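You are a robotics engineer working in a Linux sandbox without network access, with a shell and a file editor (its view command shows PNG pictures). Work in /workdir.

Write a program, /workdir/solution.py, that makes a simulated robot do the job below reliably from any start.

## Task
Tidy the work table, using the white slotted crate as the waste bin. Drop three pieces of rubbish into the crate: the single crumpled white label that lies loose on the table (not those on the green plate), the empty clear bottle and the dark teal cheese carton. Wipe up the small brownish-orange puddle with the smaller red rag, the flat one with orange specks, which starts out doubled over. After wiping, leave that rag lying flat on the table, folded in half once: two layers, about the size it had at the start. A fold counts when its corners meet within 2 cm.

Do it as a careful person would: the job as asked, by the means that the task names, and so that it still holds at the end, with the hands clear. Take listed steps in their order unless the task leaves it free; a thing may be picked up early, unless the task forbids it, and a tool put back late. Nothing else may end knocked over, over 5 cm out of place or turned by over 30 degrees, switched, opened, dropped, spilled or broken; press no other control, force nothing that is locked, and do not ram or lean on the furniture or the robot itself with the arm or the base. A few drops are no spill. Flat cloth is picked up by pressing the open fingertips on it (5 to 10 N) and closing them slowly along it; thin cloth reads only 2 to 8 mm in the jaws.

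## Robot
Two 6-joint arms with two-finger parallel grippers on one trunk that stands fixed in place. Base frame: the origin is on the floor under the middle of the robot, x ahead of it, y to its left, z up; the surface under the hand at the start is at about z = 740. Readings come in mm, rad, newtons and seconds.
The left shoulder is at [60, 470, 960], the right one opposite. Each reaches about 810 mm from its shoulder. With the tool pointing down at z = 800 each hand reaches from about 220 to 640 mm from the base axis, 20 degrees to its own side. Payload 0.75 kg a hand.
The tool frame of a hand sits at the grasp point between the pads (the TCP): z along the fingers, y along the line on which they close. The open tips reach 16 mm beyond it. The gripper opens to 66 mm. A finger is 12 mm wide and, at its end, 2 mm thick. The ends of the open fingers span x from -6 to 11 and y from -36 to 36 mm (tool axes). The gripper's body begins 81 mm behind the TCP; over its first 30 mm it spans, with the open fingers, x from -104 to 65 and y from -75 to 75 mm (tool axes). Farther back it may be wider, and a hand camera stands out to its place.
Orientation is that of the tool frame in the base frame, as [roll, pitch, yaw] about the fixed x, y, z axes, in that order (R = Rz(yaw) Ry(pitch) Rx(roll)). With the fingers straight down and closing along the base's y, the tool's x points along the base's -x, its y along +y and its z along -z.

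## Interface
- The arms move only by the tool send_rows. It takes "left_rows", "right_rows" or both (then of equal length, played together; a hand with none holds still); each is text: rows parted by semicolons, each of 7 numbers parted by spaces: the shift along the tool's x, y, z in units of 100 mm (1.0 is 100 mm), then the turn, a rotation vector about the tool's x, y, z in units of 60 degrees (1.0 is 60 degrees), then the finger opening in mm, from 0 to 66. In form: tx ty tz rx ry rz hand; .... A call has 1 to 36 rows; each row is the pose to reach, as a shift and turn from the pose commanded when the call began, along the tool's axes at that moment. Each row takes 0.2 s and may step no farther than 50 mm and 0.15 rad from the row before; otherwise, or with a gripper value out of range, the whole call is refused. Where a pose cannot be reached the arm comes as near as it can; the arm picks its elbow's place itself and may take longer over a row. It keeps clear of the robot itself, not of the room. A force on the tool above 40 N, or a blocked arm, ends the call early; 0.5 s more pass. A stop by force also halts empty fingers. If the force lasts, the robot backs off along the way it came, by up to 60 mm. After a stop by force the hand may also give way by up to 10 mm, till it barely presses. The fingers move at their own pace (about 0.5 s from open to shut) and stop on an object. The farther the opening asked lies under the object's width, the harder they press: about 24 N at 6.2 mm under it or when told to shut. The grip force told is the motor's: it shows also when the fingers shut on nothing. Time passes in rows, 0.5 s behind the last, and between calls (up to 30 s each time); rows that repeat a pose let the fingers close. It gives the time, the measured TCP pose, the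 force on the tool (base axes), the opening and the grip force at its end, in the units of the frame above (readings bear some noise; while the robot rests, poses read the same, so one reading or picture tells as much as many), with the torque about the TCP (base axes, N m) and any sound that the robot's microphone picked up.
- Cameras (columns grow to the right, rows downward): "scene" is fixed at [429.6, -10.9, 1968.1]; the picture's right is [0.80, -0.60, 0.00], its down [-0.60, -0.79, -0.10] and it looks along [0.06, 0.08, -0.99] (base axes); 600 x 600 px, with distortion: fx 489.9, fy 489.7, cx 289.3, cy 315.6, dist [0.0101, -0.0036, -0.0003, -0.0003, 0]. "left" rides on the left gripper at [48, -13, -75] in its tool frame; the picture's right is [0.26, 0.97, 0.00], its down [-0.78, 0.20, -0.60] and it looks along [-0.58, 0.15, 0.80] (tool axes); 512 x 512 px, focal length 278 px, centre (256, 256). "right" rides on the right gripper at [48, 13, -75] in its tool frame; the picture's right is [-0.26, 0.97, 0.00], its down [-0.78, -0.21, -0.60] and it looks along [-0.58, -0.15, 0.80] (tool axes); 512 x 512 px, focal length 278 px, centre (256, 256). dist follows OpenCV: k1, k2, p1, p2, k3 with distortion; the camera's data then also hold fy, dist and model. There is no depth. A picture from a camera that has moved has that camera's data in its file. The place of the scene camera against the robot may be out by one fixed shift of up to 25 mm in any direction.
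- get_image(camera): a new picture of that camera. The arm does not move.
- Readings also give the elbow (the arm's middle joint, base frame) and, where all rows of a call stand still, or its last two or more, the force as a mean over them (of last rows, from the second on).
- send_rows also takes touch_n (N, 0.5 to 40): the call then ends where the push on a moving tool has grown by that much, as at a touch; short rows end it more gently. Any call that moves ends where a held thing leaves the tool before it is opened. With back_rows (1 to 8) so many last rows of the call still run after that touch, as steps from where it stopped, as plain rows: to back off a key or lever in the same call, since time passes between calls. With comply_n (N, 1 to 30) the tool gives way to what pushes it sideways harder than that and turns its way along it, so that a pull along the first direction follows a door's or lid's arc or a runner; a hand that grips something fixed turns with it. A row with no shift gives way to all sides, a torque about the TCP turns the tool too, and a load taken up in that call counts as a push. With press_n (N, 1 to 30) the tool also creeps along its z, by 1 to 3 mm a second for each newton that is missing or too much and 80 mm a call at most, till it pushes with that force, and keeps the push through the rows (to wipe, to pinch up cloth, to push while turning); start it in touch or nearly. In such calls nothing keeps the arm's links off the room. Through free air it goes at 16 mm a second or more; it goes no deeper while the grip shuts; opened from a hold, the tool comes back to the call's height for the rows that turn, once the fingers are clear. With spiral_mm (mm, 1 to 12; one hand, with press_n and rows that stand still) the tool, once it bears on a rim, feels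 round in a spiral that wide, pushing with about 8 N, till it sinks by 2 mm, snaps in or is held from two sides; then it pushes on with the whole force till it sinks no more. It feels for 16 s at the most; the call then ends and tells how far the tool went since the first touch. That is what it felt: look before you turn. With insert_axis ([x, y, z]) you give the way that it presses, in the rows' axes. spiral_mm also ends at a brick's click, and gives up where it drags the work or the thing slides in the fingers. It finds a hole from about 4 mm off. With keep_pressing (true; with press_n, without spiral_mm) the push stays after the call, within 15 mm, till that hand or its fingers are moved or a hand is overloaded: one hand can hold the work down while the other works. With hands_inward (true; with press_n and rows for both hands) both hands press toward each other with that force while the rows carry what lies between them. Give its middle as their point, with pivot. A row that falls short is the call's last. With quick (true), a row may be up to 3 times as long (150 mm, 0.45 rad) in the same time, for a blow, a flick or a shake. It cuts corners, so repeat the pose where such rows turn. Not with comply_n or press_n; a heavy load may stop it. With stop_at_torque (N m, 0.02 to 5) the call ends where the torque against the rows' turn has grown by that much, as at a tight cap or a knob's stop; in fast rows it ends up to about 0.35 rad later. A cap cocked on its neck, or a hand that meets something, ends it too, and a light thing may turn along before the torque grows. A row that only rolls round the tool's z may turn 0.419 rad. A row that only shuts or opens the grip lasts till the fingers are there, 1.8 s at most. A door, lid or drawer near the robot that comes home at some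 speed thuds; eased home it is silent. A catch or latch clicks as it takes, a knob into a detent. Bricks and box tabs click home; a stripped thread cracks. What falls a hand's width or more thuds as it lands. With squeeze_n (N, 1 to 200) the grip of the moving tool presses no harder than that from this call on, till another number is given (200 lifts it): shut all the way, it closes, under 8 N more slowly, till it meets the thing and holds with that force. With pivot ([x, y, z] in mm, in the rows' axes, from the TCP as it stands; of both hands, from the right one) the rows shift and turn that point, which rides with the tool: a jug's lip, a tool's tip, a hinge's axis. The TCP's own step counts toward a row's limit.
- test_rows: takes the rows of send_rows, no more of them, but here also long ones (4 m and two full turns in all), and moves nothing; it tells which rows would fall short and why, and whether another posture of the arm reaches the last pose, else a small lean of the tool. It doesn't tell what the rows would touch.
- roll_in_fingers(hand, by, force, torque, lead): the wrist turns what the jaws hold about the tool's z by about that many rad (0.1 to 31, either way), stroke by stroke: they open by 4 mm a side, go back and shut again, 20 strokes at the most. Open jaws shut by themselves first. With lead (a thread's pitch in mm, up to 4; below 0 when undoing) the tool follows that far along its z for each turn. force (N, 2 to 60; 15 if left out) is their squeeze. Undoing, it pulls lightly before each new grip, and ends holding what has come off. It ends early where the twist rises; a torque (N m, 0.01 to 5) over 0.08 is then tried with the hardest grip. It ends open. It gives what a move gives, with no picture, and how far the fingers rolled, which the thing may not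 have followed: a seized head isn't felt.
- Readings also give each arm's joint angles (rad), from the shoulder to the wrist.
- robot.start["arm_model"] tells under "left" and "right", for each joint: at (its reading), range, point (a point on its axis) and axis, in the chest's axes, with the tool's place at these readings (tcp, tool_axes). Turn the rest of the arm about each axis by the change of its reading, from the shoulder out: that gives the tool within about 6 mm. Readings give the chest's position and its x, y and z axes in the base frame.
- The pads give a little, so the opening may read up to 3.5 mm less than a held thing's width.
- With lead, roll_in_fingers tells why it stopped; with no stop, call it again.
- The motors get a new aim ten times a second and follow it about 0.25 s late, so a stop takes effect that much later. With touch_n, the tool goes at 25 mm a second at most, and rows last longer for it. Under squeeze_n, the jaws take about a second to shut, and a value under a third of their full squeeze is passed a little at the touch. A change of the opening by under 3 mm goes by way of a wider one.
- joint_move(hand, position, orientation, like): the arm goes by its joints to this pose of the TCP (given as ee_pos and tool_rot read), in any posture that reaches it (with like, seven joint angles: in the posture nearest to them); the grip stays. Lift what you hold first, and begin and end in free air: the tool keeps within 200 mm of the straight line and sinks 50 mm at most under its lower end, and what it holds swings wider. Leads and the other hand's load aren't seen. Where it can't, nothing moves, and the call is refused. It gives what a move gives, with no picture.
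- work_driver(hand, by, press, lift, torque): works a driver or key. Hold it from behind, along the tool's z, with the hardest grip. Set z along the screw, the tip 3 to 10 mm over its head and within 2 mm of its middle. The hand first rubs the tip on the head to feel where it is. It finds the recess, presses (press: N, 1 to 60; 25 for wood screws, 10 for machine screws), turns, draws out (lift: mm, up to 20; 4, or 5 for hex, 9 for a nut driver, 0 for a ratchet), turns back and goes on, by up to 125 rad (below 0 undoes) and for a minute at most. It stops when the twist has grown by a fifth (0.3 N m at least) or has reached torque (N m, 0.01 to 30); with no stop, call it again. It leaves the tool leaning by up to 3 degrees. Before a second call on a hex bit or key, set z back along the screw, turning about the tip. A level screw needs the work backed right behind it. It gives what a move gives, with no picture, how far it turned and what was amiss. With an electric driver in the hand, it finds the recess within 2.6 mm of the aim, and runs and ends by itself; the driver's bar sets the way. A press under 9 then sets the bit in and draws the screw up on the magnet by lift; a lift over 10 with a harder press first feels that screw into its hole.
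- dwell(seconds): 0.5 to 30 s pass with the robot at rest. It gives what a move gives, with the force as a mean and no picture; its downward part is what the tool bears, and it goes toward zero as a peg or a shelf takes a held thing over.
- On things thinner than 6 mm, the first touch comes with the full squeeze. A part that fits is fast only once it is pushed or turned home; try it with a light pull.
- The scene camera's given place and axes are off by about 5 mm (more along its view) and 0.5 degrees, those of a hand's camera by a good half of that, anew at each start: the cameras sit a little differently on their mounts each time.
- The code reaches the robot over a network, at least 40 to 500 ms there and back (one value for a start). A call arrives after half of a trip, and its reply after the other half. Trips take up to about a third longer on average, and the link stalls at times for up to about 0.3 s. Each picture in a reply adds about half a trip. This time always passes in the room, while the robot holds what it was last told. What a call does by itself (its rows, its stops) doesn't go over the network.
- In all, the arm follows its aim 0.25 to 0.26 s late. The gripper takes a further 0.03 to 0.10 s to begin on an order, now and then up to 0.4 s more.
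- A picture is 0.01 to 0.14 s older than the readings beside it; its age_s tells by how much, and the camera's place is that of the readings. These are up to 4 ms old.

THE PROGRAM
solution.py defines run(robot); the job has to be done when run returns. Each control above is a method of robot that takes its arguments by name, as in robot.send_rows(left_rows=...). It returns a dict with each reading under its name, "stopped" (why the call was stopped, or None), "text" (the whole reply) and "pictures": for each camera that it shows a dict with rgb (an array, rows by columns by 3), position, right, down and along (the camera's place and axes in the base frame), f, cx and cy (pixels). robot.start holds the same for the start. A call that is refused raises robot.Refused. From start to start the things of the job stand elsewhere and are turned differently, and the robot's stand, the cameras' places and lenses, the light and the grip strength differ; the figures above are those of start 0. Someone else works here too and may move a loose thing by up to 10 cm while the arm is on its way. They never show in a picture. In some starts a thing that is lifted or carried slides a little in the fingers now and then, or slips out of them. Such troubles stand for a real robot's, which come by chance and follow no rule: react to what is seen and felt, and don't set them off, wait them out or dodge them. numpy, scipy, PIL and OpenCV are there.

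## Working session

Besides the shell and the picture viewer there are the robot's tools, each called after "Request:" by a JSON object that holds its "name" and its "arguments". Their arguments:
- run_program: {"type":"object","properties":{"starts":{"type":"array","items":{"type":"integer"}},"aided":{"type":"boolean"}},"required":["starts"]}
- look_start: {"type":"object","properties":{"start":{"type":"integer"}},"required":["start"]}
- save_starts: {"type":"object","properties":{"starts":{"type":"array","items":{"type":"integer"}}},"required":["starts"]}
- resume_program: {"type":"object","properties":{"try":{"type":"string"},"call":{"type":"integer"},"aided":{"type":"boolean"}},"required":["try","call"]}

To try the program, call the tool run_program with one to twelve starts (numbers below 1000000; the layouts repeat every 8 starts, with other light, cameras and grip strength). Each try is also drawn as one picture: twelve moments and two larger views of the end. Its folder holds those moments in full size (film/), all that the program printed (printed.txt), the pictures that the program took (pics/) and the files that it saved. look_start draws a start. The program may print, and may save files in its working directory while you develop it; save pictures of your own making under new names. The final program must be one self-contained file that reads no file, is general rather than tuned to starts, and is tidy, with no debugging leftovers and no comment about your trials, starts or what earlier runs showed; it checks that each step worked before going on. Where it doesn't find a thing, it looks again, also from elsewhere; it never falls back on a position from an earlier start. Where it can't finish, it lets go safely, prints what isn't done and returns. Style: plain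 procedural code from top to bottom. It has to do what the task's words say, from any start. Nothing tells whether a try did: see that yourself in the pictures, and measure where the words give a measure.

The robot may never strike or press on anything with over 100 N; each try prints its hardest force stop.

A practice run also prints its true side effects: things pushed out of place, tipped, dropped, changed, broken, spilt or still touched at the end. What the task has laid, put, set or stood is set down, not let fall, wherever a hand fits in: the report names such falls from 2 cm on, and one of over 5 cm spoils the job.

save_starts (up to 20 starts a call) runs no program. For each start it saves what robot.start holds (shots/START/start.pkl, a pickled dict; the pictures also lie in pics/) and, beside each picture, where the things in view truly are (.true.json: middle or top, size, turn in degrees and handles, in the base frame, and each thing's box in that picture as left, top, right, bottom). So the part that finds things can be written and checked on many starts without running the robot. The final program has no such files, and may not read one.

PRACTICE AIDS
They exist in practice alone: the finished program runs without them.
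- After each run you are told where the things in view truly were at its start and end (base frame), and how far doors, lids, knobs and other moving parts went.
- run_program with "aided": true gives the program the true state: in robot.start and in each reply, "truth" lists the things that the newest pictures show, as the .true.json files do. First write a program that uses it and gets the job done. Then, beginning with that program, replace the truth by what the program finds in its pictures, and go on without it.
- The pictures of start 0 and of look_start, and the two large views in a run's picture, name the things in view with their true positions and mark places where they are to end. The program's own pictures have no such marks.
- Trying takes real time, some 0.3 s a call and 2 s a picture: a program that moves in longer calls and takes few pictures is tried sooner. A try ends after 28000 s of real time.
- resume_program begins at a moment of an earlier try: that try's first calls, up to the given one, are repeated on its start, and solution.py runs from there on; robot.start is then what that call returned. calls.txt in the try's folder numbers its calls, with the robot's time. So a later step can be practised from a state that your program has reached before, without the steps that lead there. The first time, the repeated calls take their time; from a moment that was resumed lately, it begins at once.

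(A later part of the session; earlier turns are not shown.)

```bash
cd /workdir && cat p_job.py
```

```text
# ---------------------------------------------------------------- searching

def travel(hand, goal, grip=None):
    """Go to a pose through free air."""
    if goal is None:
        raise Trouble('the place is out of reach')
    if not any(swing(hand, goal, grip) for _ in range(3)):
        raise Trouble(f'the {hand} arm is held up')


def park(hand):
    side = 1 if hand == 'left' else -1
    travel(hand, pose_at([310, 540 * side], 1020, 15 * side))


def watch(hand, xy, z, height, angle=None):
    """Look at a place from above, with a line of heading `angle` across the picture."""
    yaw = outward(hand, xy) if angle is None else across_picture(hand, xy, angle)
    pose = watch_pose(hand, xy, z, height, yaw)
    if pose is None:
        pose = watch_pose(hand, xy, z, height, outward(hand, xy))
    travel(hand, pose, OPEN)
    return look(hand)


def wide_views(hand):
    """The scene camera's view with the arm out of the way, then the hand's views from across the table."""
    park(hand)
    yield look('scene')
    side = 1 if hand == 'left' else -1
    for x, y in ((300, 240), (300, -20), (420, -20), (420, 240), (540, 240), (520, 20), (220, 150), (380, 480)):
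        yield watch(hand, np.array([x, y * side]), TABLE, 385, 90)


def off_crate(things):
    crate = KNOWN.get('crate')
    return [thing for thing in things if not crate or beyond(thing['middle'], crate['middle'], crate['angle'], CRATE) > 0]


def seek(hand, finder, hint=None):
    """Find a thing on the table and look at it from straight above; None if it is nowhere."""
    tried = []
    for view in itertools.chain([None] if hint else [], wide_views(hand)):
        for guess in [hint] if view is None else off_crate(finder(view, WORK_MIDDLE, WORK_HALF)):
            if any(length(guess['middle'] - spot) < 20 for spot in tried):
                continue
            for _ in range(3):
                height = max(TABLE + 295 - guess['z'], 215)
                angle = guess['angle'] if guess['long'] > 65 else None
                if watch_pose(hand, guess['middle'], guess['z'], height, outward(hand, guess['middle'])) is None:
                    break
                close = watch(hand, guess['middle'], guess['z'], height, angle)
                found = off_crate(finder(close, guess['middle'], 130 + guess['long'] / 2))
                if not found:
                    break
                if length(found[0]['middle'] - guess['middle']) < 30:
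                    return dict(found[0], view=close)
                guess = found[0]
            if view is not None:
                tried.append(guess['middle'])
    return None


def calibrate(hand, thing, grid, z, shade):
    """Learn the camera's mount and the hand's tilt from two views of a flat thing."""
    height = TABLE + 300 - thing['z'] if thing['z'] < TABLE + 10 else 250
    views = [watch(hand, thing['middle'] + offset * heading(thing['angle']), thing['z'], height, thing['angle'])
             for offset in (-55, 55)]
    find_fingertips(views[-1])
    return level(hand, views, grid, z, shade)


def locate_crate():
    """Find the crate's rim, then make sure of its middle from close by."""
    for view in wide_views('left'):
        crate = find_crate(view, CRATE_AREA_MIDDLE, CRATE_AREA_HALF)
        if crate and watch_pose('left', crate['middle'], CRATE_FLOOR, 360, outward('left', crate['middle'])) is not None:
            hub = find_hub(watch('left', crate['middle'], CRATE_FLOOR, 360), crate['middle'])
            if hub is not None:
                KNOWN['crate'] = dict(crate, middle=hub, in_scene=crate if view['camera'] == 'scene' else None)
                return
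    raise Trouble('the crate was not found')


def crate_has_moved():
    """Whether the scene camera shows the crate elsewhere than before; if so, follow it."""
    crate = KNOWN['crate']
    old = crate['in_scene']
    new = old and find_crate(look('scene'), old['middle'], 130)
    if not new or new['score'] < 0.6 * old['score']:
        return False
    shift = new['middle'] - old['middle']
    if length(shift) < 14 and abs(wrap(new['angle'] - old['angle'], 180)) < 5:
        return False
    crate.update(middle=crate['middle'] + shift, angle=new['angle'], in_scene=new)
    KNOWN['binned'] = [(spot + shift, top) for spot, top in KNOWN['binned']]
    return True


# ---------------------------------------------------------------- room for the hand

def fence(middle, angle, sides, heights, margin):
    """Points round a rectangle at these heights: rows of x, y, z and the distance to keep."""
    corners = [middle + (a * sides[0] * heading(angle) + b * sides[1] * heading(angle + 90)) / 2
               for a, b in ((1, 1), (-1, 1), (-1, -1), (1, -1), (1, 1))]
    ring = np.concatenate([np.linspace(a, b, int(length(b - a) / 10) + 2) for a, b in zip(corners, corners[1:])])
    return np.concatenate([np.c_[ring, np.tile([z, margin], (len(ring), 1))] for z in heights])


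def column(xy, top, margin):
    return np.array([[*xy, z, margin] for z in np.arange(top, TABLE, -15)])


def crate_walls(margin):
    crate = KNOWN['crate']
    return np.concatenate([fence(crate['middle'], crate['angle'], sides, heights, margin) for sides, heights in (
        (CRATE, [CRATE_TOP]), (np.subtract(CRATE, 28), [CRATE_TOP, CRATE_TOP - 35]),
        (np.add(CRATE_INSIDE, 8), [CRATE_TOP - 70, CRATE_TOP - 110]))])


def obstacles(but):
    """What the hand has to keep clear of while it takes one thing."""
    parts = [np.array([[STAND_EDGE, y, z, 15] for y in range(-600, 600, 20) for z in (770, 800, 833)])]
    if 'crate' in KNOWN:
        parts.append(crate_walls(20))
    if but != 'carton' and KNOWN.get('carton'):
        parts.append(fence(KNOWN['carton']['middle'], KNOWN['carton']['angle'], CARTON, [CARTON_TOP, TABLE + 15], 7))
    if but != 'bottle' and KNOWN.get('bottle'):
        parts.append(np.r_[column(KNOWN['bottle']['middle'], BOTTLE_TOP - 17, 17 + 18),
                           column(KNOWN['bottle']['middle'], BOTTLE_TOP - 55, 25 + 18)])
    return parts


def clearance(pose, opening, points, load=None):
    """The room that the gripper, and what it holds, has beyond the distance to keep from the points."""
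    half = opening / 2
    boxes = [((-8, -half - 5, -10), (11, half + 5, TIP)), ((-22, -half - 24, -45), (18, half + 24, -10)),
             ((-40, -half - 42, -75), (27, half + 42, -45)), ((-104, -75, -111), (65, 75, -75)),
             ((-22, -24, -230), (20, 24, -111))]
    if load is not None:
        boxes.append((load.min(axis=0), load.max(axis=0)))
    low, high = np.array(boxes).transpose(1, 0, 2)[:, :, None]
    local = (points[:, :3] - pose[:3, 3]) @ pose[:3, :3]
    return (np.maximum(low - local, local - high).max(axis=2) - points[:, 3]).min()


def best_grip(hand, name, point, depth, choices):
    """Of the choices (yaw, opening, cost), the most upright grip that is in reach and has room."""
    others = [points[np.linalg.norm(points[:, :2] - point[:2], axis=1) < 260] for points in obstacles(name)]
    options = [(cost + abs(lean) + 4 * abs(roll), yaw, opening, lean, roll) for yaw, opening, cost in choices
               for lean in range(-36, 37, 4) for roll in (0, -6, 6, -12, 12)]
    best = (np.inf, None, None)
    for cost, yaw, opening, lean, roll in sorted(options):
        if cost >= best[0]:
            break
        pose = pose_at(point, point[2], yaw, lean * heading(yaw) + roll * heading(yaw + 90))
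        pose[:3, 3] -= depth * pose[:3, 2]
        short = [0] + [max(0, -clearance(pose, opening, points)) for points in others if len(points)]
        cost += 4 * sum(short)
        if max(short) < 12 and cost < best[0] and all(can_reach(hand, shifted(pose, z=up), 10) for up in (0, 100)):
            best = (cost, pose, opening)
    if best[1] is None:
        raise Trouble(f'there is no room to take the {name}')
    return best[1:]


def raised(hand, pose, angle):
    """The pose with the whole arm swung up about the shoulder."""
    shoulder = STATE[hand]['shoulder']
    turn = turning(np.r_[angle * heading(outward(hand, pose[:2, 3]) - 90), 0])
    return make_pose(shoulder + turn @ (pose[:3, 3] - shoulder), turn @ pose[:3, :3])


def lowest(pose, load):
    return pose[2, 3] + (load @ pose[2, :3]).min()


def below(pose, load):
    return (pose[:3, 3] + pose[:3, :3] @ load.mean(axis=0))[:2]


def pose_in_crate(hand, load, drops):
    """A pose that holds the load low over the crate's floor, clear of the walls and of what lies there.

    Each of the drops is a height over the floor, the least room for it, and its cost.
    """
    crate = KNOWN['crate']
    points = np.concatenate([crate_walls(0)] + [column(spot, top - 30, 30) for spot, top in KNOWN['binned']])
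    best = (-np.inf, None)
    for spot in plot(crate['middle'], np.divide(CRATE, 2) - 75, 16, crate['angle']).reshape(-1, 2):
        yaw = outward(hand, spot)
        leaning = [(lean, pose_at(spot, 0, yaw, lean * heading(yaw))) for lean in range(0, 55, 3)]
        for height, needed, cost in drops:
            poses = ((lean, shifted(pose, z=CRATE_FLOOR + height - lowest(pose, load))) for lean, pose in leaning)
            lean, pose = next((option for option in poses if can_reach(hand, option[1], 3)), (0, None))
            if pose is not None:
                room = min(clearance(raised(hand, pose, up), 50, points, load) for up in (0, 5, 10))
                apart = sum(min(length(below(pose, load) - other), 130) for other, _ in KNOWN['binned'])
                score = min(room, 30) + 0.35 * (apart - lean) - cost
                if room > needed and score > best[0]:
                    best = (score, pose)
    if best[1] is None:
        raise Trouble('the crate is out of reach')
    return best[1]


# ---------------------------------------------------------------- taking and binning

def holds(hand):
    return 0.6 < width(hand) < OPEN - 3


def go_above(hand, pose, height, grip=None):
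    """Go to a place over the pose, passing above all that stands on the table."""
    over = shifted(pose, z=max(height, SAFE - pose[2, 3]))
    travel(hand, over if can_reach(hand, over, 0) else raised(hand, shifted(pose, z=40), 13), grip)


def go_clear(hand, load=None):
    """Lift the hand, and its load, above all that stands on the table."""
    rise(hand, 25, step=12)
    pose = aim(hand)
    tips = np.array([[0, 0, TIP]]) if load is None else load
    while lowest(pose, tips) < SAFE - TIP:
        higher = shifted(pose, z=20)
        pose = higher if can_reach(hand, higher, 4) else raised(hand, pose, 2)
    return slide(hand, pose, step=25)


def shut(hand, force):
    """Close the fingertips slowly along what they press on."""
    for _ in range(4):
        if nudge(hand, grip=0, rows=8, hold=3, press_n=force):
            return
        STATE[hand]['grip'] = width(hand)
        press(hand, force)


def shift_of(finder, hand, thing):
    """How far the thing is from where it was seen, by a look from close by; None if it has gone."""
    shifts = [found['middle'] - thing['middle'] for found in finder(look(hand), thing['middle'], 90)]
    return next((shift for shift in shifts if length(shift) < 35), None)


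def box_points(pose, middle, angle, sides, top):
    """The corners of a thing that stands on the table, in the axes of the hand that grips it."""
    corners = fence(middle, angle, sides, [TABLE, top], 0)[:, :3]
    return (corners - pose[:3, 3]) @ pose[:3, :3]


def take_label(hand, label):
    """Press the open fingertips down on either side of the label and pinch it up."""
    choices = []
    for yaw in label['angle'] + np.arange(0, 360, 15):
        span = np.ptp(label['outline'] @ heading(yaw + 90))
        choices.append((yaw, np.clip(span + 6, 40, 62), 0.6 * max(0, span - 42)))
    pose, opening = best_grip(hand, 'label', np.r_[label['middle'], TABLE], TIP, choices)
    go_above(hand, pose, 120, OPEN)
    come_down(hand, pose, 55, 5)
    shift = shift_of(find_label, hand, label)
    if shift is None:
        return None
    nudge(hand, grip=opening, z=30)
    if not come_down(hand, shifted(pose, shift), 24, 2.5):
        return None
    press(hand, 6)
    if place(hand)[2] > pose[2, 3] + 14:
        return None
    shut(hand, 6)
    return np.array([[x, y, z] for x in (-12, 12) for y in (-10, 10) for z in (0, TIP)])


def take_bottle(hand, bottle):
    """Grip the bottle by its cap."""
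    out = outward(hand, bottle['middle'])
    choices = [(out + turn, OPEN, abs(turn) / 10) for turn in range(-90, 91, 30)]
    pose, _ = best_grip(hand, 'bottle', np.r_[bottle['middle'], BOTTLE_TOP - 12], 0, choices)
    go_above(hand, pose, 110, OPEN)
    come_down(hand, pose, 62, 5)
    shift = shift_of(find_bottle, hand, bottle)
    if shift is None:
        return None
    pose = shifted(pose, shift)
    if not (come_down(hand, pose, 32, 3) and lower(hand, pose)):
        return None
    nudge(hand, grip=0, rows=5, hold=3)
    return box_points(measured(hand), bottle['middle'] + shift, out, (50, 50), BOTTLE_TOP)


def take_carton(hand, carton):
    """Grip the carton across its width."""
    out = outward(hand, carton['middle'])
    choices = [(yaw, OPEN, abs(wrap(yaw - out)) / 20) for yaw in (carton['angle'], carton['angle'] + 180)]
    pose, _ = best_grip(hand, 'carton', np.r_[carton['middle'], TABLE + 9], TIP, choices)
    go_above(hand, pose, 140, OPEN)
    come_down(hand, pose, 58, 4)
    shift = drift(carton['view'], look(hand), carton['middle'], CARTON_TOP, print_shade)
    if shift is None:
        return None
    pose = shifted(pose, shift)
    if not (come_down(hand, pose, 42, 1.5) and lower(hand, pose)):
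        return None
    nudge(hand, grip=0, rows=4, hold=3)
    return box_points(measured(hand), carton['middle'] + shift, carton['angle'], CARTON, CARTON_TOP)


def lower(hand, pose):
    """Go straight down to the pose's height. False if the fingers land on something."""
    for _ in range(3):
        miss = pose[2, 3] - place(hand)[2]
        if miss > -4:
            return True
        if not nudge(hand, z=miss, step=10) or aim(hand)[2, 3] < place(hand)[2] - 26:
            break
    return place(hand)[2] < pose[2, 3] + 7


def put_in_crate(hand, name, load):
    """Carry the load over the crate, lower it and let go. False if it is lost on the way."""
    light = name == 'label'
    drops = (((0, -14, 0), (20, -5, 30), (160, 5, 90)) if light else
             ((25, 20, 0), (60, 18, 4), (100, 14, 9), (165, 8, 17)))
    for _ in range(3):
        pose = pose_in_crate(hand, load, drops)
        path = [shifted(pose, z=16 if light else 0)]
        while lowest(path[0], load) < SAFE - TIP:
            path.insert(0, raised(hand, path[0], 1.5))
        travel(hand, path[0])
        if not holds(hand):
            return False
        if not crate_has_moved():
            break
    play(hand, path)
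    if light and holds(hand):
        press(hand, 3)
    lost = not holds(hand)
    STATE[hand]['grip'] = min(width(hand), 56)
    nudge(hand, grip=30 if light else OPEN, rows=8, hold=1)
    nudge(hand, grip=48 if light else OPEN, rows=3)
    KNOWN['binned'].append((below(pose, load), BOTTLE_TOP + 6 if name == 'bottle' else CARTON_TOP + 10))
    for _ in range(2):
        slide(hand, path[max(0, len(path) - 2)], step=10)
        if play(hand, path[::-1]):
            break
    return not lost


def bin_rubbish(name, finder, take):
    hand = 'left'
    for attempt in range(6):
        thing = KNOWN[name] = seek(hand, finder, KNOWN.get(name))
        if thing is None:
            raise Trouble(f'the {name} was not found')
        load = take(hand, thing)
        if load is None:
            go_clear(hand)
            continue
        go_clear(hand, load)
        if holds(hand) and put_in_crate(hand, name, load):
            KNOWN[name] = None
            return
    raise Trouble(f'the {name} could not be carried to the crate')


def survey():
    """Set up the left hand's camera, and find the crate and the things round the label."""
    carton = seek('left', find_carton)
    if carton:
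        grid = plot(carton['middle'], np.divide(CARTON, 2) + 4, 0.5, carton['angle'])
        calibrate('left', carton, grid, CARTON_TOP, print_shade)
    KNOWN['carton'] = seek('left', find_carton, carton)
    locate_crate()
    KNOWN['bottle'] = seek('left', find_bottle)
```

```bash
cd /workdir && cat p_rag.py x.py dbg.py off.py rv.py mk.sh
```

```text
# ---------------------------------------------------------------- wiping and folding

def cloth_shade(colours):
    return redness(colours).clip(0.25, 1) - 0.25


def specks(colours):
    share = colours[..., 1] / (colours[..., 0] + 0.05)
    cloth = grown(grown(grown(redness(colours) > 0.4, 9), -9), -3)
    return blur(np.where(cloth, (share - np.median(share[cloth]) - 0.04).clip(0, 0.15), 0) if cloth.any() else cloth, 2.5)


def silhouette(colours):
    return blur(grown(grown(redness(colours) > 0.4, 9), -9), 2)


def in_rag(rag, points):
    """Places as distances along the fold and from it."""
    return (points - rag['origin']) @ np.array([rag['along'], rag['across']]).T


def fold_marks(rag):
    """Corners of the lower and the upper layer, and the place on the upper one's edge to pull it by."""
    edge = flap_edge(rag['view'], rag)
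    outline, traced = in_rag(rag, rag['outline']), in_rag(rag, edge)
    share = traced[:, 0] / rag['long']
    near, far, handle = abs(share - 0.13) < 0.06, share > 0.8, abs(share - PULL_SHARE) < 0.04
    if not (near.any() and far.any() and handle.any()):
        raise Trouble('the upper layer of the rag does not show')
    under = [outline[np.argmax(outline @ way)] - way for way in ([-1, 0.8], [1, 0.8])]
    over = [part[np.argmax(part @ way)] - [0, 2] for part, way in ((traced[near], [-0.42, 1]), (traced[far], [1, 1]))]
    under, over = (rag['origin'] + corners @ np.array([rag['along'], rag['across']]) for corners in (under, over))
    slope = np.clip(wrap(bearing(edge[handle][-1] - edge[handle][0]) - rag['angle']), -20, 20)
    return {'under': under, 'over': over, 'handle': edge[handle].mean(axis=0), 'heading': rag['angle'] + slope,
            'edge': traced}


def follow(rag, marks, view, spot, guess, upper):
    """Where a piece of one layer round `spot` is in a later view, how far it has turned, and how well it fits."""
    feature, radius = (specks, 52) if upper else (silhouette, 125)
    grid = plot(guess, radius + 45, 0.75, rag['angle'])
    image = feature(from_above(view, grid, rag['z']))
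    best = (-1, guess, 0)
    for turn in range(-24, 25, 3) if upper else np.arange(-12, 12.1, 1.5):
        piece = plot(spot, radius, 0.75, rag['angle'] - turn)
        along, across = np.moveaxis(in_rag(rag, piece), -1, 0)
        over_edge = across - np.interp(along, *marks['edge'].T)
        mask = (over_edge < 3) & (across > 8) if upper else (over_edge > -12)
        mask = np.float32(mask & (np.linalg.norm(piece - spot, axis=-1) < radius))
        fit = cv2.matchTemplate(image, feature(from_above(rag['view'], piece, rag['z'])), cv2.TM_CCOEFF_NORMED, mask=mask)
        _, score, _, (column, row) = cv2.minMaxLoc(np.nan_to_num(fit, posinf=0, neginf=0).clip(-1, 1))
        if score > best[0]:
            best = (score, guess + (0.75 * column - 45) * rag['along'] - (0.75 * row - 45) * rag['across'], turn)
    return best


def marks_now(rag, marks, view, shift):
    """The marks of the fold, followed into a later view."""
    middle = marks['under'].mean(axis=0)
    score, place_now, turn = follow(rag, marks, view, middle, middle + shift, False)
    rotation = turning([0, 0, turn])[:2, :2]
    carried = [place_now + rotation @ (spot - middle) for spot in (*marks['under'], *marks['over'], marks['handle'])]
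    found = [follow(rag, marks, view, spot, guess + 10 * rag['across'], True)
             for spot, guess in zip((*marks['over'], marks['handle']), carried[2:])]
    return {'under': np.array(carried[:2]), 'over': np.array([found[0][1], found[1][1]]), 'handle': found[2][1],
            'heading': marks['heading'] + found[2][2], 'scores': [score] + [each[0] for each in found]}


def land(hand, view, spot, pose, opening, force, within):
    """Press the fingertips on the rag, checking from close by that they are at the spot."""
    go_above(hand, pose, 65, opening)
    come_down(hand, pose, 24, 4)
    shift = drift(view, look(hand), spot, TABLE + 3, cloth_shade)
    for _ in range(3):
        if shift is None or length(shift) > 32:
            break
        come_down(hand, shifted(pose, shift), 18)
        press(hand, force)
        now = drift(view, look(hand), spot, TABLE + 3, cloth_shade)
        if now is None:
            break
        miss = pose[:2, 3] + now - place(hand)[:2]
        if length(miss) < within:
            return True
        shift = shift + miss
        rise(hand, 25, step=10)
    go_clear(hand)
    return False


def still_wet(hand, puddle):
    """What is left of the puddle; None if the table is clean there."""
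    view = watch(hand, puddle['middle'], TABLE, 290)
    grid = plot(puddle['middle'], puddle['long'] / 2 + 30, 0.75)
    colours = blur(from_above(view, grid), 1)
    table = np.isfinite(colours[..., 0]) & ~grown(redness(colours) > 0.25, 8)
    wet = grown(grown(table & (tan(colours) > np.percentile(tan(colours)[table], 30) + 0.07), -2), 2)
    return dict(puddle, middle=grid[wet].mean(axis=0)) if wet.sum() * 0.75 ** 2 > 40 else None


def wipe_puddle():
    """Press on the rag and draw it flat, broadside on, right over the puddle."""
    hand = 'right'
    rag = seek(hand, find_rag)
    if rag is None:
        raise Trouble('the small rag was not found')
    grid = plot(rag['middle'], (rag['long'] / 2 + 28, rag['short'] / 2 + 20), 0.5, rag['angle'])
    calibrate(hand, rag, grid, TABLE + 3.5 - 0.015 * in_rag(rag, grid)[..., 1], cloth_shade)    # thicker at the fold
    puddle = seek(hand, find_puddle)
    if puddle is None:
        raise Trouble('the puddle was not found')
    for _ in range(5):
        rag = KNOWN['rag'] = seek(hand, find_rag, rag)
        if rag is None:
            raise Trouble('the small rag was not found')
        centre = rag['centre']
        broadside = bearing(puddle['middle'] - centre) - wrap(bearing(puddle['middle'] - centre) - rag['angle'] + 90, 180)
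        way = heading(broadside + np.clip(wrap(bearing(puddle['middle'] - centre) - broadside) * 0.75, -30, 30))
        offsets = rag['outline'] - centre
        lane = offsets[abs(offsets @ heading(bearing(way) + 90)) < 20] @ way
        spot = centre + min(36, lane.max() - 20) * way
        stroke = way * ((puddle['middle'] - centre) @ way - lane.min() + puddle['long'] / 2)
        yaw = outward(hand, spot) + wrap(rag['angle'] + 90 - outward(hand, spot), 180)
        pose, opening = best_grip(hand, 'rag', np.r_[spot, TABLE], TIP, [(yaw, 24, 0)])
        if not land(hand, rag['view'], spot, pose, opening, 4, 6):
            continue
        goal = place(hand)[:2] + stroke
        for _ in range(3):
            if nudge(hand, goal - place(hand)[:2], step=10, press_n=4):
                break
            press(hand, 4)
        go_clear(hand)
        rag = KNOWN['rag'] = dict(rag, middle=rag['middle'] + stroke)
        puddle = still_wet(hand, puddle)
        if puddle is None:
            return
    raise Trouble('some of the puddle is left')


def pull_upper_layer(hand, view, marks, pull):
    """Pinch the free edge of the upper layer alone and draw it along just over the lower one."""
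    outwards = heading(marks['heading'] - 90)
    yaw = outward(hand, marks['handle']) + wrap(marks['heading'] - outward(hand, marks['handle']), 180)
    pose = tips_on(marks['handle'] - 0.5 * outwards, TABLE, yaw, 2 * outwards)
    if not can_reach(hand, pose, 10):
        pose, _ = best_grip(hand, 'rag', np.r_[marks['handle'], TABLE], TIP, [(yaw, 21, 0)])
    if not land(hand, view, marks['handle'], pose, 21, 3, 3.5):
        return
    shut(hand, 3)
    if holds(hand):
        start = place(hand) + [0, 0, 9]
        rise(hand, 1, step=5)
        settle(hand, start, 3, 3)
        for share in (0.4, 0.8, 1):
            point = start + np.r_[share * pull, 0]
            nudge(hand, (point - place(hand))[:2], (point - place(hand))[2], step=4)
            settle(hand, point, 2, 3)
    nudge(hand, grip=21, rows=5)
    go_clear(hand)


def fold_rag():
    """Bring the corners of the upper layer onto those of the lower one."""
    hand = 'right'
    rag = latest = seek(hand, find_rag, KNOWN.get('rag'))
    if rag is None:
        raise Trouble('the small rag was not found')
    marks = now = fold_marks(rag)
    for _ in range(4):
        gaps = now['over'] - now['under']
        print('gaps', in_rag(rag, gaps + rag['origin']).ravel(), now.get('scores'))
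        if np.linalg.norm(gaps, axis=1).max() < 17.5:
            return
        if length(gaps.mean(axis=0)) < 4:
            break
        pull_upper_layer(hand, latest['view'], now, -gaps.mean(axis=0))
        latest = seek(hand, find_rag, latest)
        if latest is None:
            raise Trouble('the small rag was not found again')
        now = marks_now(rag, marks, latest['view'], latest['centre'] - rag['centre'])
    raise Trouble('the corners of the rag are %.0f and %.0f mm apart' % tuple(np.linalg.norm(gaps, axis=1)))


# ---------------------------------------------------------------- the job

def let_go(hand):
    """Put down what the hand holds, and take the hand out of the way."""
    if holds(hand) and STATE[hand]['grip'] < 1:
        press(hand, 3)
    nudge(hand, grip=OPEN, rows=6)
    go_clear(hand)
    park(hand)


def run(robot):
    begin(robot)
    steps = (('getting ready', 'left', lambda: (park('right'), survey())),
             ('binning the label', 'left', lambda: bin_rubbish('label', find_label, take_label)),
             ('binning the bottle', 'left', lambda: bin_rubbish('bottle', find_bottle, take_bottle)),
             ('binning the carton', 'left', lambda: bin_rubbish('carton', find_carton, take_carton)),
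             ('parking', 'left', lambda: park('left')),
             ('wiping up the puddle', 'right', wipe_puddle),
             ('folding the rag', 'right', fold_rag),
             ('parking', 'right', lambda: park('right')))
    for what, hand, step in steps:
        try:
            step()
        except (Trouble, robot.Refused) as trouble:
            print(f'Not done: {what}: {trouble}')
            let_go(hand)


def gp(tag): NOTE.append(tag+' '+_gaps()+' z %d w %s'%(place('right')[2],width('right')))
def tug(rag,p,ang,pulls,L,A=11,B=10):
    h='right'; d=heading(ang-90); yaw=outward(h,p)+wrap(ang-outward(h,p),180)
    if not land(h,rag['view'],p,tips_on(p+(B-A)/2*d,TABLE,yaw,2*d),A+B,3,3): return
    shut(h,3); gp('pinch'); q=place(h)+[0,0,L]; rise(h,L-8,step=5); settle(h,q,3,3)
    for a,b in pulls:
        point=q+np.r_[a*rag['along']+b*rag['across'],0]; nudge(h,(point-place(h))[:2],(point-place(h))[2],step=4); settle(h,point,2,3); gp('%d,%d'%(a,b))
    nudge(h,grip=A+B,rows=5); go_clear(h); gp('free')
def edge_at(rag,u0):
    e=flap_edge(rag['view'],rag); k=abs(in_rag(rag,e)[:,0]-u0)<6
    return e[k].mean(0),rag['angle']+np.clip(wrap(bearing(e[k][-1]-e[k][0])-rag['angle']),-35,35)
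KEYS={0:[429.6,-10.9],1:[706.4,-199.6],2:[788.0,40.8],3:[678.6,-132.3],4:[872.2,-74.8],5:[740.2,478.4],6:[759.2,31.4],7:[779.5,361.3],8:[733.1,329.8],9:[677.0,-138.9],10:[757.8,-147.8],11:[878.8,174.1]}
def _run(robot):
    k=min(KEYS,key=lambda i:length(robot.start['pictures']['scene']['position'][:2]-KEYS[i]))
    begin(robot); park('left'); wipe_puddle(); h='right'; rag=seek(h,find_rag,KNOWN['rag']); gp('start')
    u0,pulls={0:(68,[(-5,3),(-10,6),(-13,8)]),3:(90,[(-4,6),(-8,11),(-11,15)]),4:(110,[(-3,8),(-7,14),(-10,19)]),1:(22,[(-5,0),(-10,1),(-13,2)])}[k]
    tug(rag,*edge_at(rag,u0),pulls,7,*((10,8) if u0<30 else (11,10))); rag2=seek(h,find_rag,rag)
    C=np.array(TR['small rag']['own_corners']); g=(C[3]-C[2])[:2]
    if length(g)>14:
        g=in_rag(rag2,g+rag2['origin'])*[.3,.9]; tug(rag2,*edge_at(rag2,178),[g/2,g],7); seek(h,find_rag,rag2)
    print('\n'.join(n[:110] for n in NOTE if not n[0].isdigit() or ',' in n[:7] or 'calib' in n or 'best' in n))


import pickle, time as _t
np.set_printoptions(suppress=True,precision=1,linewidth=200)
LOG=[]; TR={}; NOTE=[]
class Spy:
    def __init__(s,r): s.r=r; s.start=r.start; s.Refused=r.Refused; s.note(r.start,'start',{})
    def note(s,r,n,k):
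        TR.update({t['name']:t for t in r.get('truth',[])})
        LOG.append(dict(r,call=n,args=k,arms={h:{q:np.copy(STATE[h][q]) for q in('aim','twist','mount','lag')} for h in('left','right') if h in STATE and 'aim' in STATE[h]}))
        if r.get('stopped') or 'out of reach' in r.get('text',''): NOTE.append('  ! %d %s'%(len(LOG)-1,str(r.get('stopped') or 'out of reach')[:90]))
    def __getattr__(s,n):
        def f(**k):
            r=getattr(s.r,n)(**k); s.note(r,n,k); return r
        return f
def _brief(x):
    if isinstance(x,dict): return '{%s}'%' '.join('%s=%s'%(k,np.round(x[k],1)) for k in('middle','long','short','angle') if k in x)
    if isinstance(x,np.ndarray): return ('P%s z%s'%(x[:3,3].round(),(x[:3,2]*100).round()) if x.shape==(4,4) else str(x.round(1)) if x.size<5 else 'arr')
    if isinstance(x,tuple): return ' '.join(map(_brief,x))
    return getattr(x,'__name__',str(x))[:20]
def _true(n):
    t=TR.get(n); return '' if t is None else str(np.array(t['centre']).astype(int))
def _gaps():
    t=TR.get('small rag')
    if not t: return ''
    C=np.array(t['own_corners']); u=heading(bearing(C[3]-C[0])+11); F=np.array([u,[u[1],-u[0]]]).T
    return 'TRUE %s = %s top %d open %s'%(((C[[1,2]]-C[[0,3]])[:,:2]@F).ravel().round(),np.linalg.norm(C[[1,2]]-C[[0,3]],axis=1).round(),t['top_z'],t['lies_open'])
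def _trace(name,extra=lambda a:''):
    f=globals()[name]
    def g(*a,**k):
        r=f(*a,**k); NOTE.append('%d t%.0f %s(%s) -> %s %s'%(len(LOG)-1,STATE['reply']['t'],name,' '.join(_brief(x) for x in a[:2] if not isinstance(x,(dict,np.ndarray))),_brief(r),extra(a))); return r
    g.__name__=name; globals()[name]=g
_N={'find_label':'crumpled label','find_bottle':'empty bottle','find_carton':'cheese carton','find_rag':'small rag','label':'crumpled label','bottle':'empty bottle','carton':'cheese carton'}
_trace('seek',lambda a:_true(_N.get(a[1].__name__)))
_trace('calibrate',lambda a:'%s %s'%(Rotation.from_matrix(STATE[a[0]]['twist']).as_rotvec(degrees=True),STATE[a[0]]['mount']))
_trace('locate_crate',lambda a:_brief(KNOWN['crate'])+_true('slotted crate'))
for _n in('best_grip','shift_of','drift','pose_in_crate','crate_has_moved','land','still_wet'): _trace(_n)
for _n in('take_label','take_bottle','take_carton','lower','shut'): _trace(_n,lambda a:'at %s w %s'%(place(a[0]),width(a[0])))
_trace('put_in_crate',lambda a:_true(_N[a[1]]))
for _n in('fold_marks','marks_now','pull_upper_layer'): _trace(_n,lambda a:_gaps())
_run=run
def run(robot):
    try: _run(Spy(robot))
    finally:
        pickle.dump(LOG,open('log.pkl','wb')); open('note.txt','w').write('\n'.join(NOTE)+'\n'); print(_gaps(),'calls',len(LOG),'cpu',int(_t.process_time()))
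# offline harness: exec the program parts, replay logged pictures
import pickle,glob,sys,json,numpy as np,cv2
src=''.join(open(f).read() for f in ['p_motion.py','p_vision.py']+[f for f in ['p_things.py','p_job.py','p_rag.py'] if glob.glob(f)])
exec(src)
np.set_printoptions(suppress=True,precision=1,linewidth=200)
class Fake:
    def __init__(s,start): s.start=start; s.now=start
    def get_image(s,camera): return s.now
def views(run,cam=None):
    "yield (index, view, truth) of a logged run; the reading is the last before the picture"
    L=pickle.load(open(run+'/log.pkl','rb')); f=Fake(L[0]); begin(f); T={}
    for i,r in enumerate(L):
        T.update({t['name']:t for t in r.get('truth',[])})
        if 'left_ee_pos' in r: STATE['reply']=r
        for c in r.get('pictures',{}):
            if cam in (None,c): f.now=r; yield i,look(c),dict(T)
def shot(s):
    d=pickle.load(open(f'shots/{s}/start.pkl','rb')); begin(Fake(d))
    T={t['name']:t for c in ('scene','left','right') for t in json.load(open(f'shots/{s}/pics/000_{c}.true.json'))['things']}
    return {c:look(c) for c in ('scene','left','right')},T
def img(c,g=215): 
    c=np.nan_to_num(c); c=np.dstack([c]*3) if c.ndim==2 else c
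    return np.ascontiguousarray(np.clip(c*g,0,255).astype(np.uint8)[...,::-1])
def sheet(ims,cols,f='v/a.png',scale=1):
    h=max(i.shape[0] for i in ims); w=max(i.shape[1] for i in ims)
    ims=[cv2.copyMakeBorder(i,0,h-i.shape[0]+2,0,w-i.shape[1]+2,0) for i in ims]
    while len(ims)%cols: ims.append(np.zeros_like(ims[0]))
    o=np.vstack([np.hstack(ims[i:i+cols]) for i in range(0,len(ims),cols)])
    cv2.imwrite(f,cv2.resize(o,None,fx=scale,fy=scale,interpolation=cv2.INTER_AREA) if scale!=1 else o)
def tag(im,t): cv2.putText(im,str(t),(3,14),0,.5,(0,0,0),3); cv2.putText(im,str(t),(3,14),0,.5,(0,255,255),1); return im
def cell(grid,p): 
    a=np.array([grid[0,1]-grid[0,0],grid[1,0]-grid[0,0]]).T
    return (np.linalg.solve(a,(np.asarray(p,float).reshape(-1,2)-grid[0,0]).T).T).round().astype(np.int32)
def replay(run,cam=None):
    "like views, with the calibration that the program had at the time"
    L=pickle.load(open(run+'/log.pkl','rb')); f=Fake(L[0]); begin(f); T={}
    for i,r in enumerate(L):
        T.update({t['name']:t for t in r.get('truth',[])})
        if 'left_ee_pos' in r: STATE['reply']=r
        for h,a in r.get('arms',{}).items(): STATE[h].update({k:np.copy(x) for k,x in a.items()})
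        if i:
            for c in r.get('pictures',{}):
                f.now=r; v=look(c); v['whole']=np.float32(r['pictures'][c]['rgb'])/STATE['white'][c]
                if cam in (None,c): yield i,v,dict(T)
# usage: rv.py run... -> overhead ortho views of the rag with true corners
from off import *
ims=[]; n=int(sys.argv[1])
for run in sys.argv[2:]:
    W=[(i,v,T,dict(STATE['right'])) for i,v,T in replay(run,'right') if v['tcp'][2]>900 and 'small rag' in T]
    c0=np.array(W[0][2]['small rag']['centre']); W=[w for w in W if length(np.array(w[2]['small rag']['centre'])-c0)>100 and length(w[1]['tcp'][:2]-w[2]['small rag']['centre'][:2])<60] or W
    K=[]; 
    for w in W:
        c=np.array(w[2]['small rag']['own_corners'])
        if K and abs(c-K[-1][0]).max()<2.5: K[-1]=(c,w)
        else: K.append((c,w))
    c=K[0][0]; a=bearing(c[3]-c[0])+11; m=c[:,:2].mean(0)-12*heading(a-90)
    for c,(i,v,T,arm) in K[1:][:n]:
        STATE['right']=arm; g=plot(m,[128,66],.6,a); C=from_above(v,g,743); R=np.nan_to_num(C[...,0]); med=np.median(R[redness(C)>.5]); im=img(np.dstack([(R/med-.45)/.85]*3),255); im[~(redness(C)>.3)]=(120,60,0)
        for k,p in enumerate(cell(g,c[:,:2])): cv2.circle(im,tuple(p),2,(0,0,255),-1); cv2.putText(im,str(k),tuple(p+4),0,.4,(0,255,255))
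        ims.append(tag(im,'%s:%d gaps %s top %d'%(run[5:],i,np.linalg.norm(c[[1,2]]-c[[0,3]],axis=1).round(),T['small rag']['top_z'])))
sheet(ims,3)
# ./mk.sh [extra files] -> solution.py
cd /workdir; cat p_motion.py p_vision.py p_things.py p_job.py p_rag.py "$@" > solution.py; python -m pyflakes solution.py 2>/dev/null; python -c "import ast;ast.parse(open('solution.py').read())"
```

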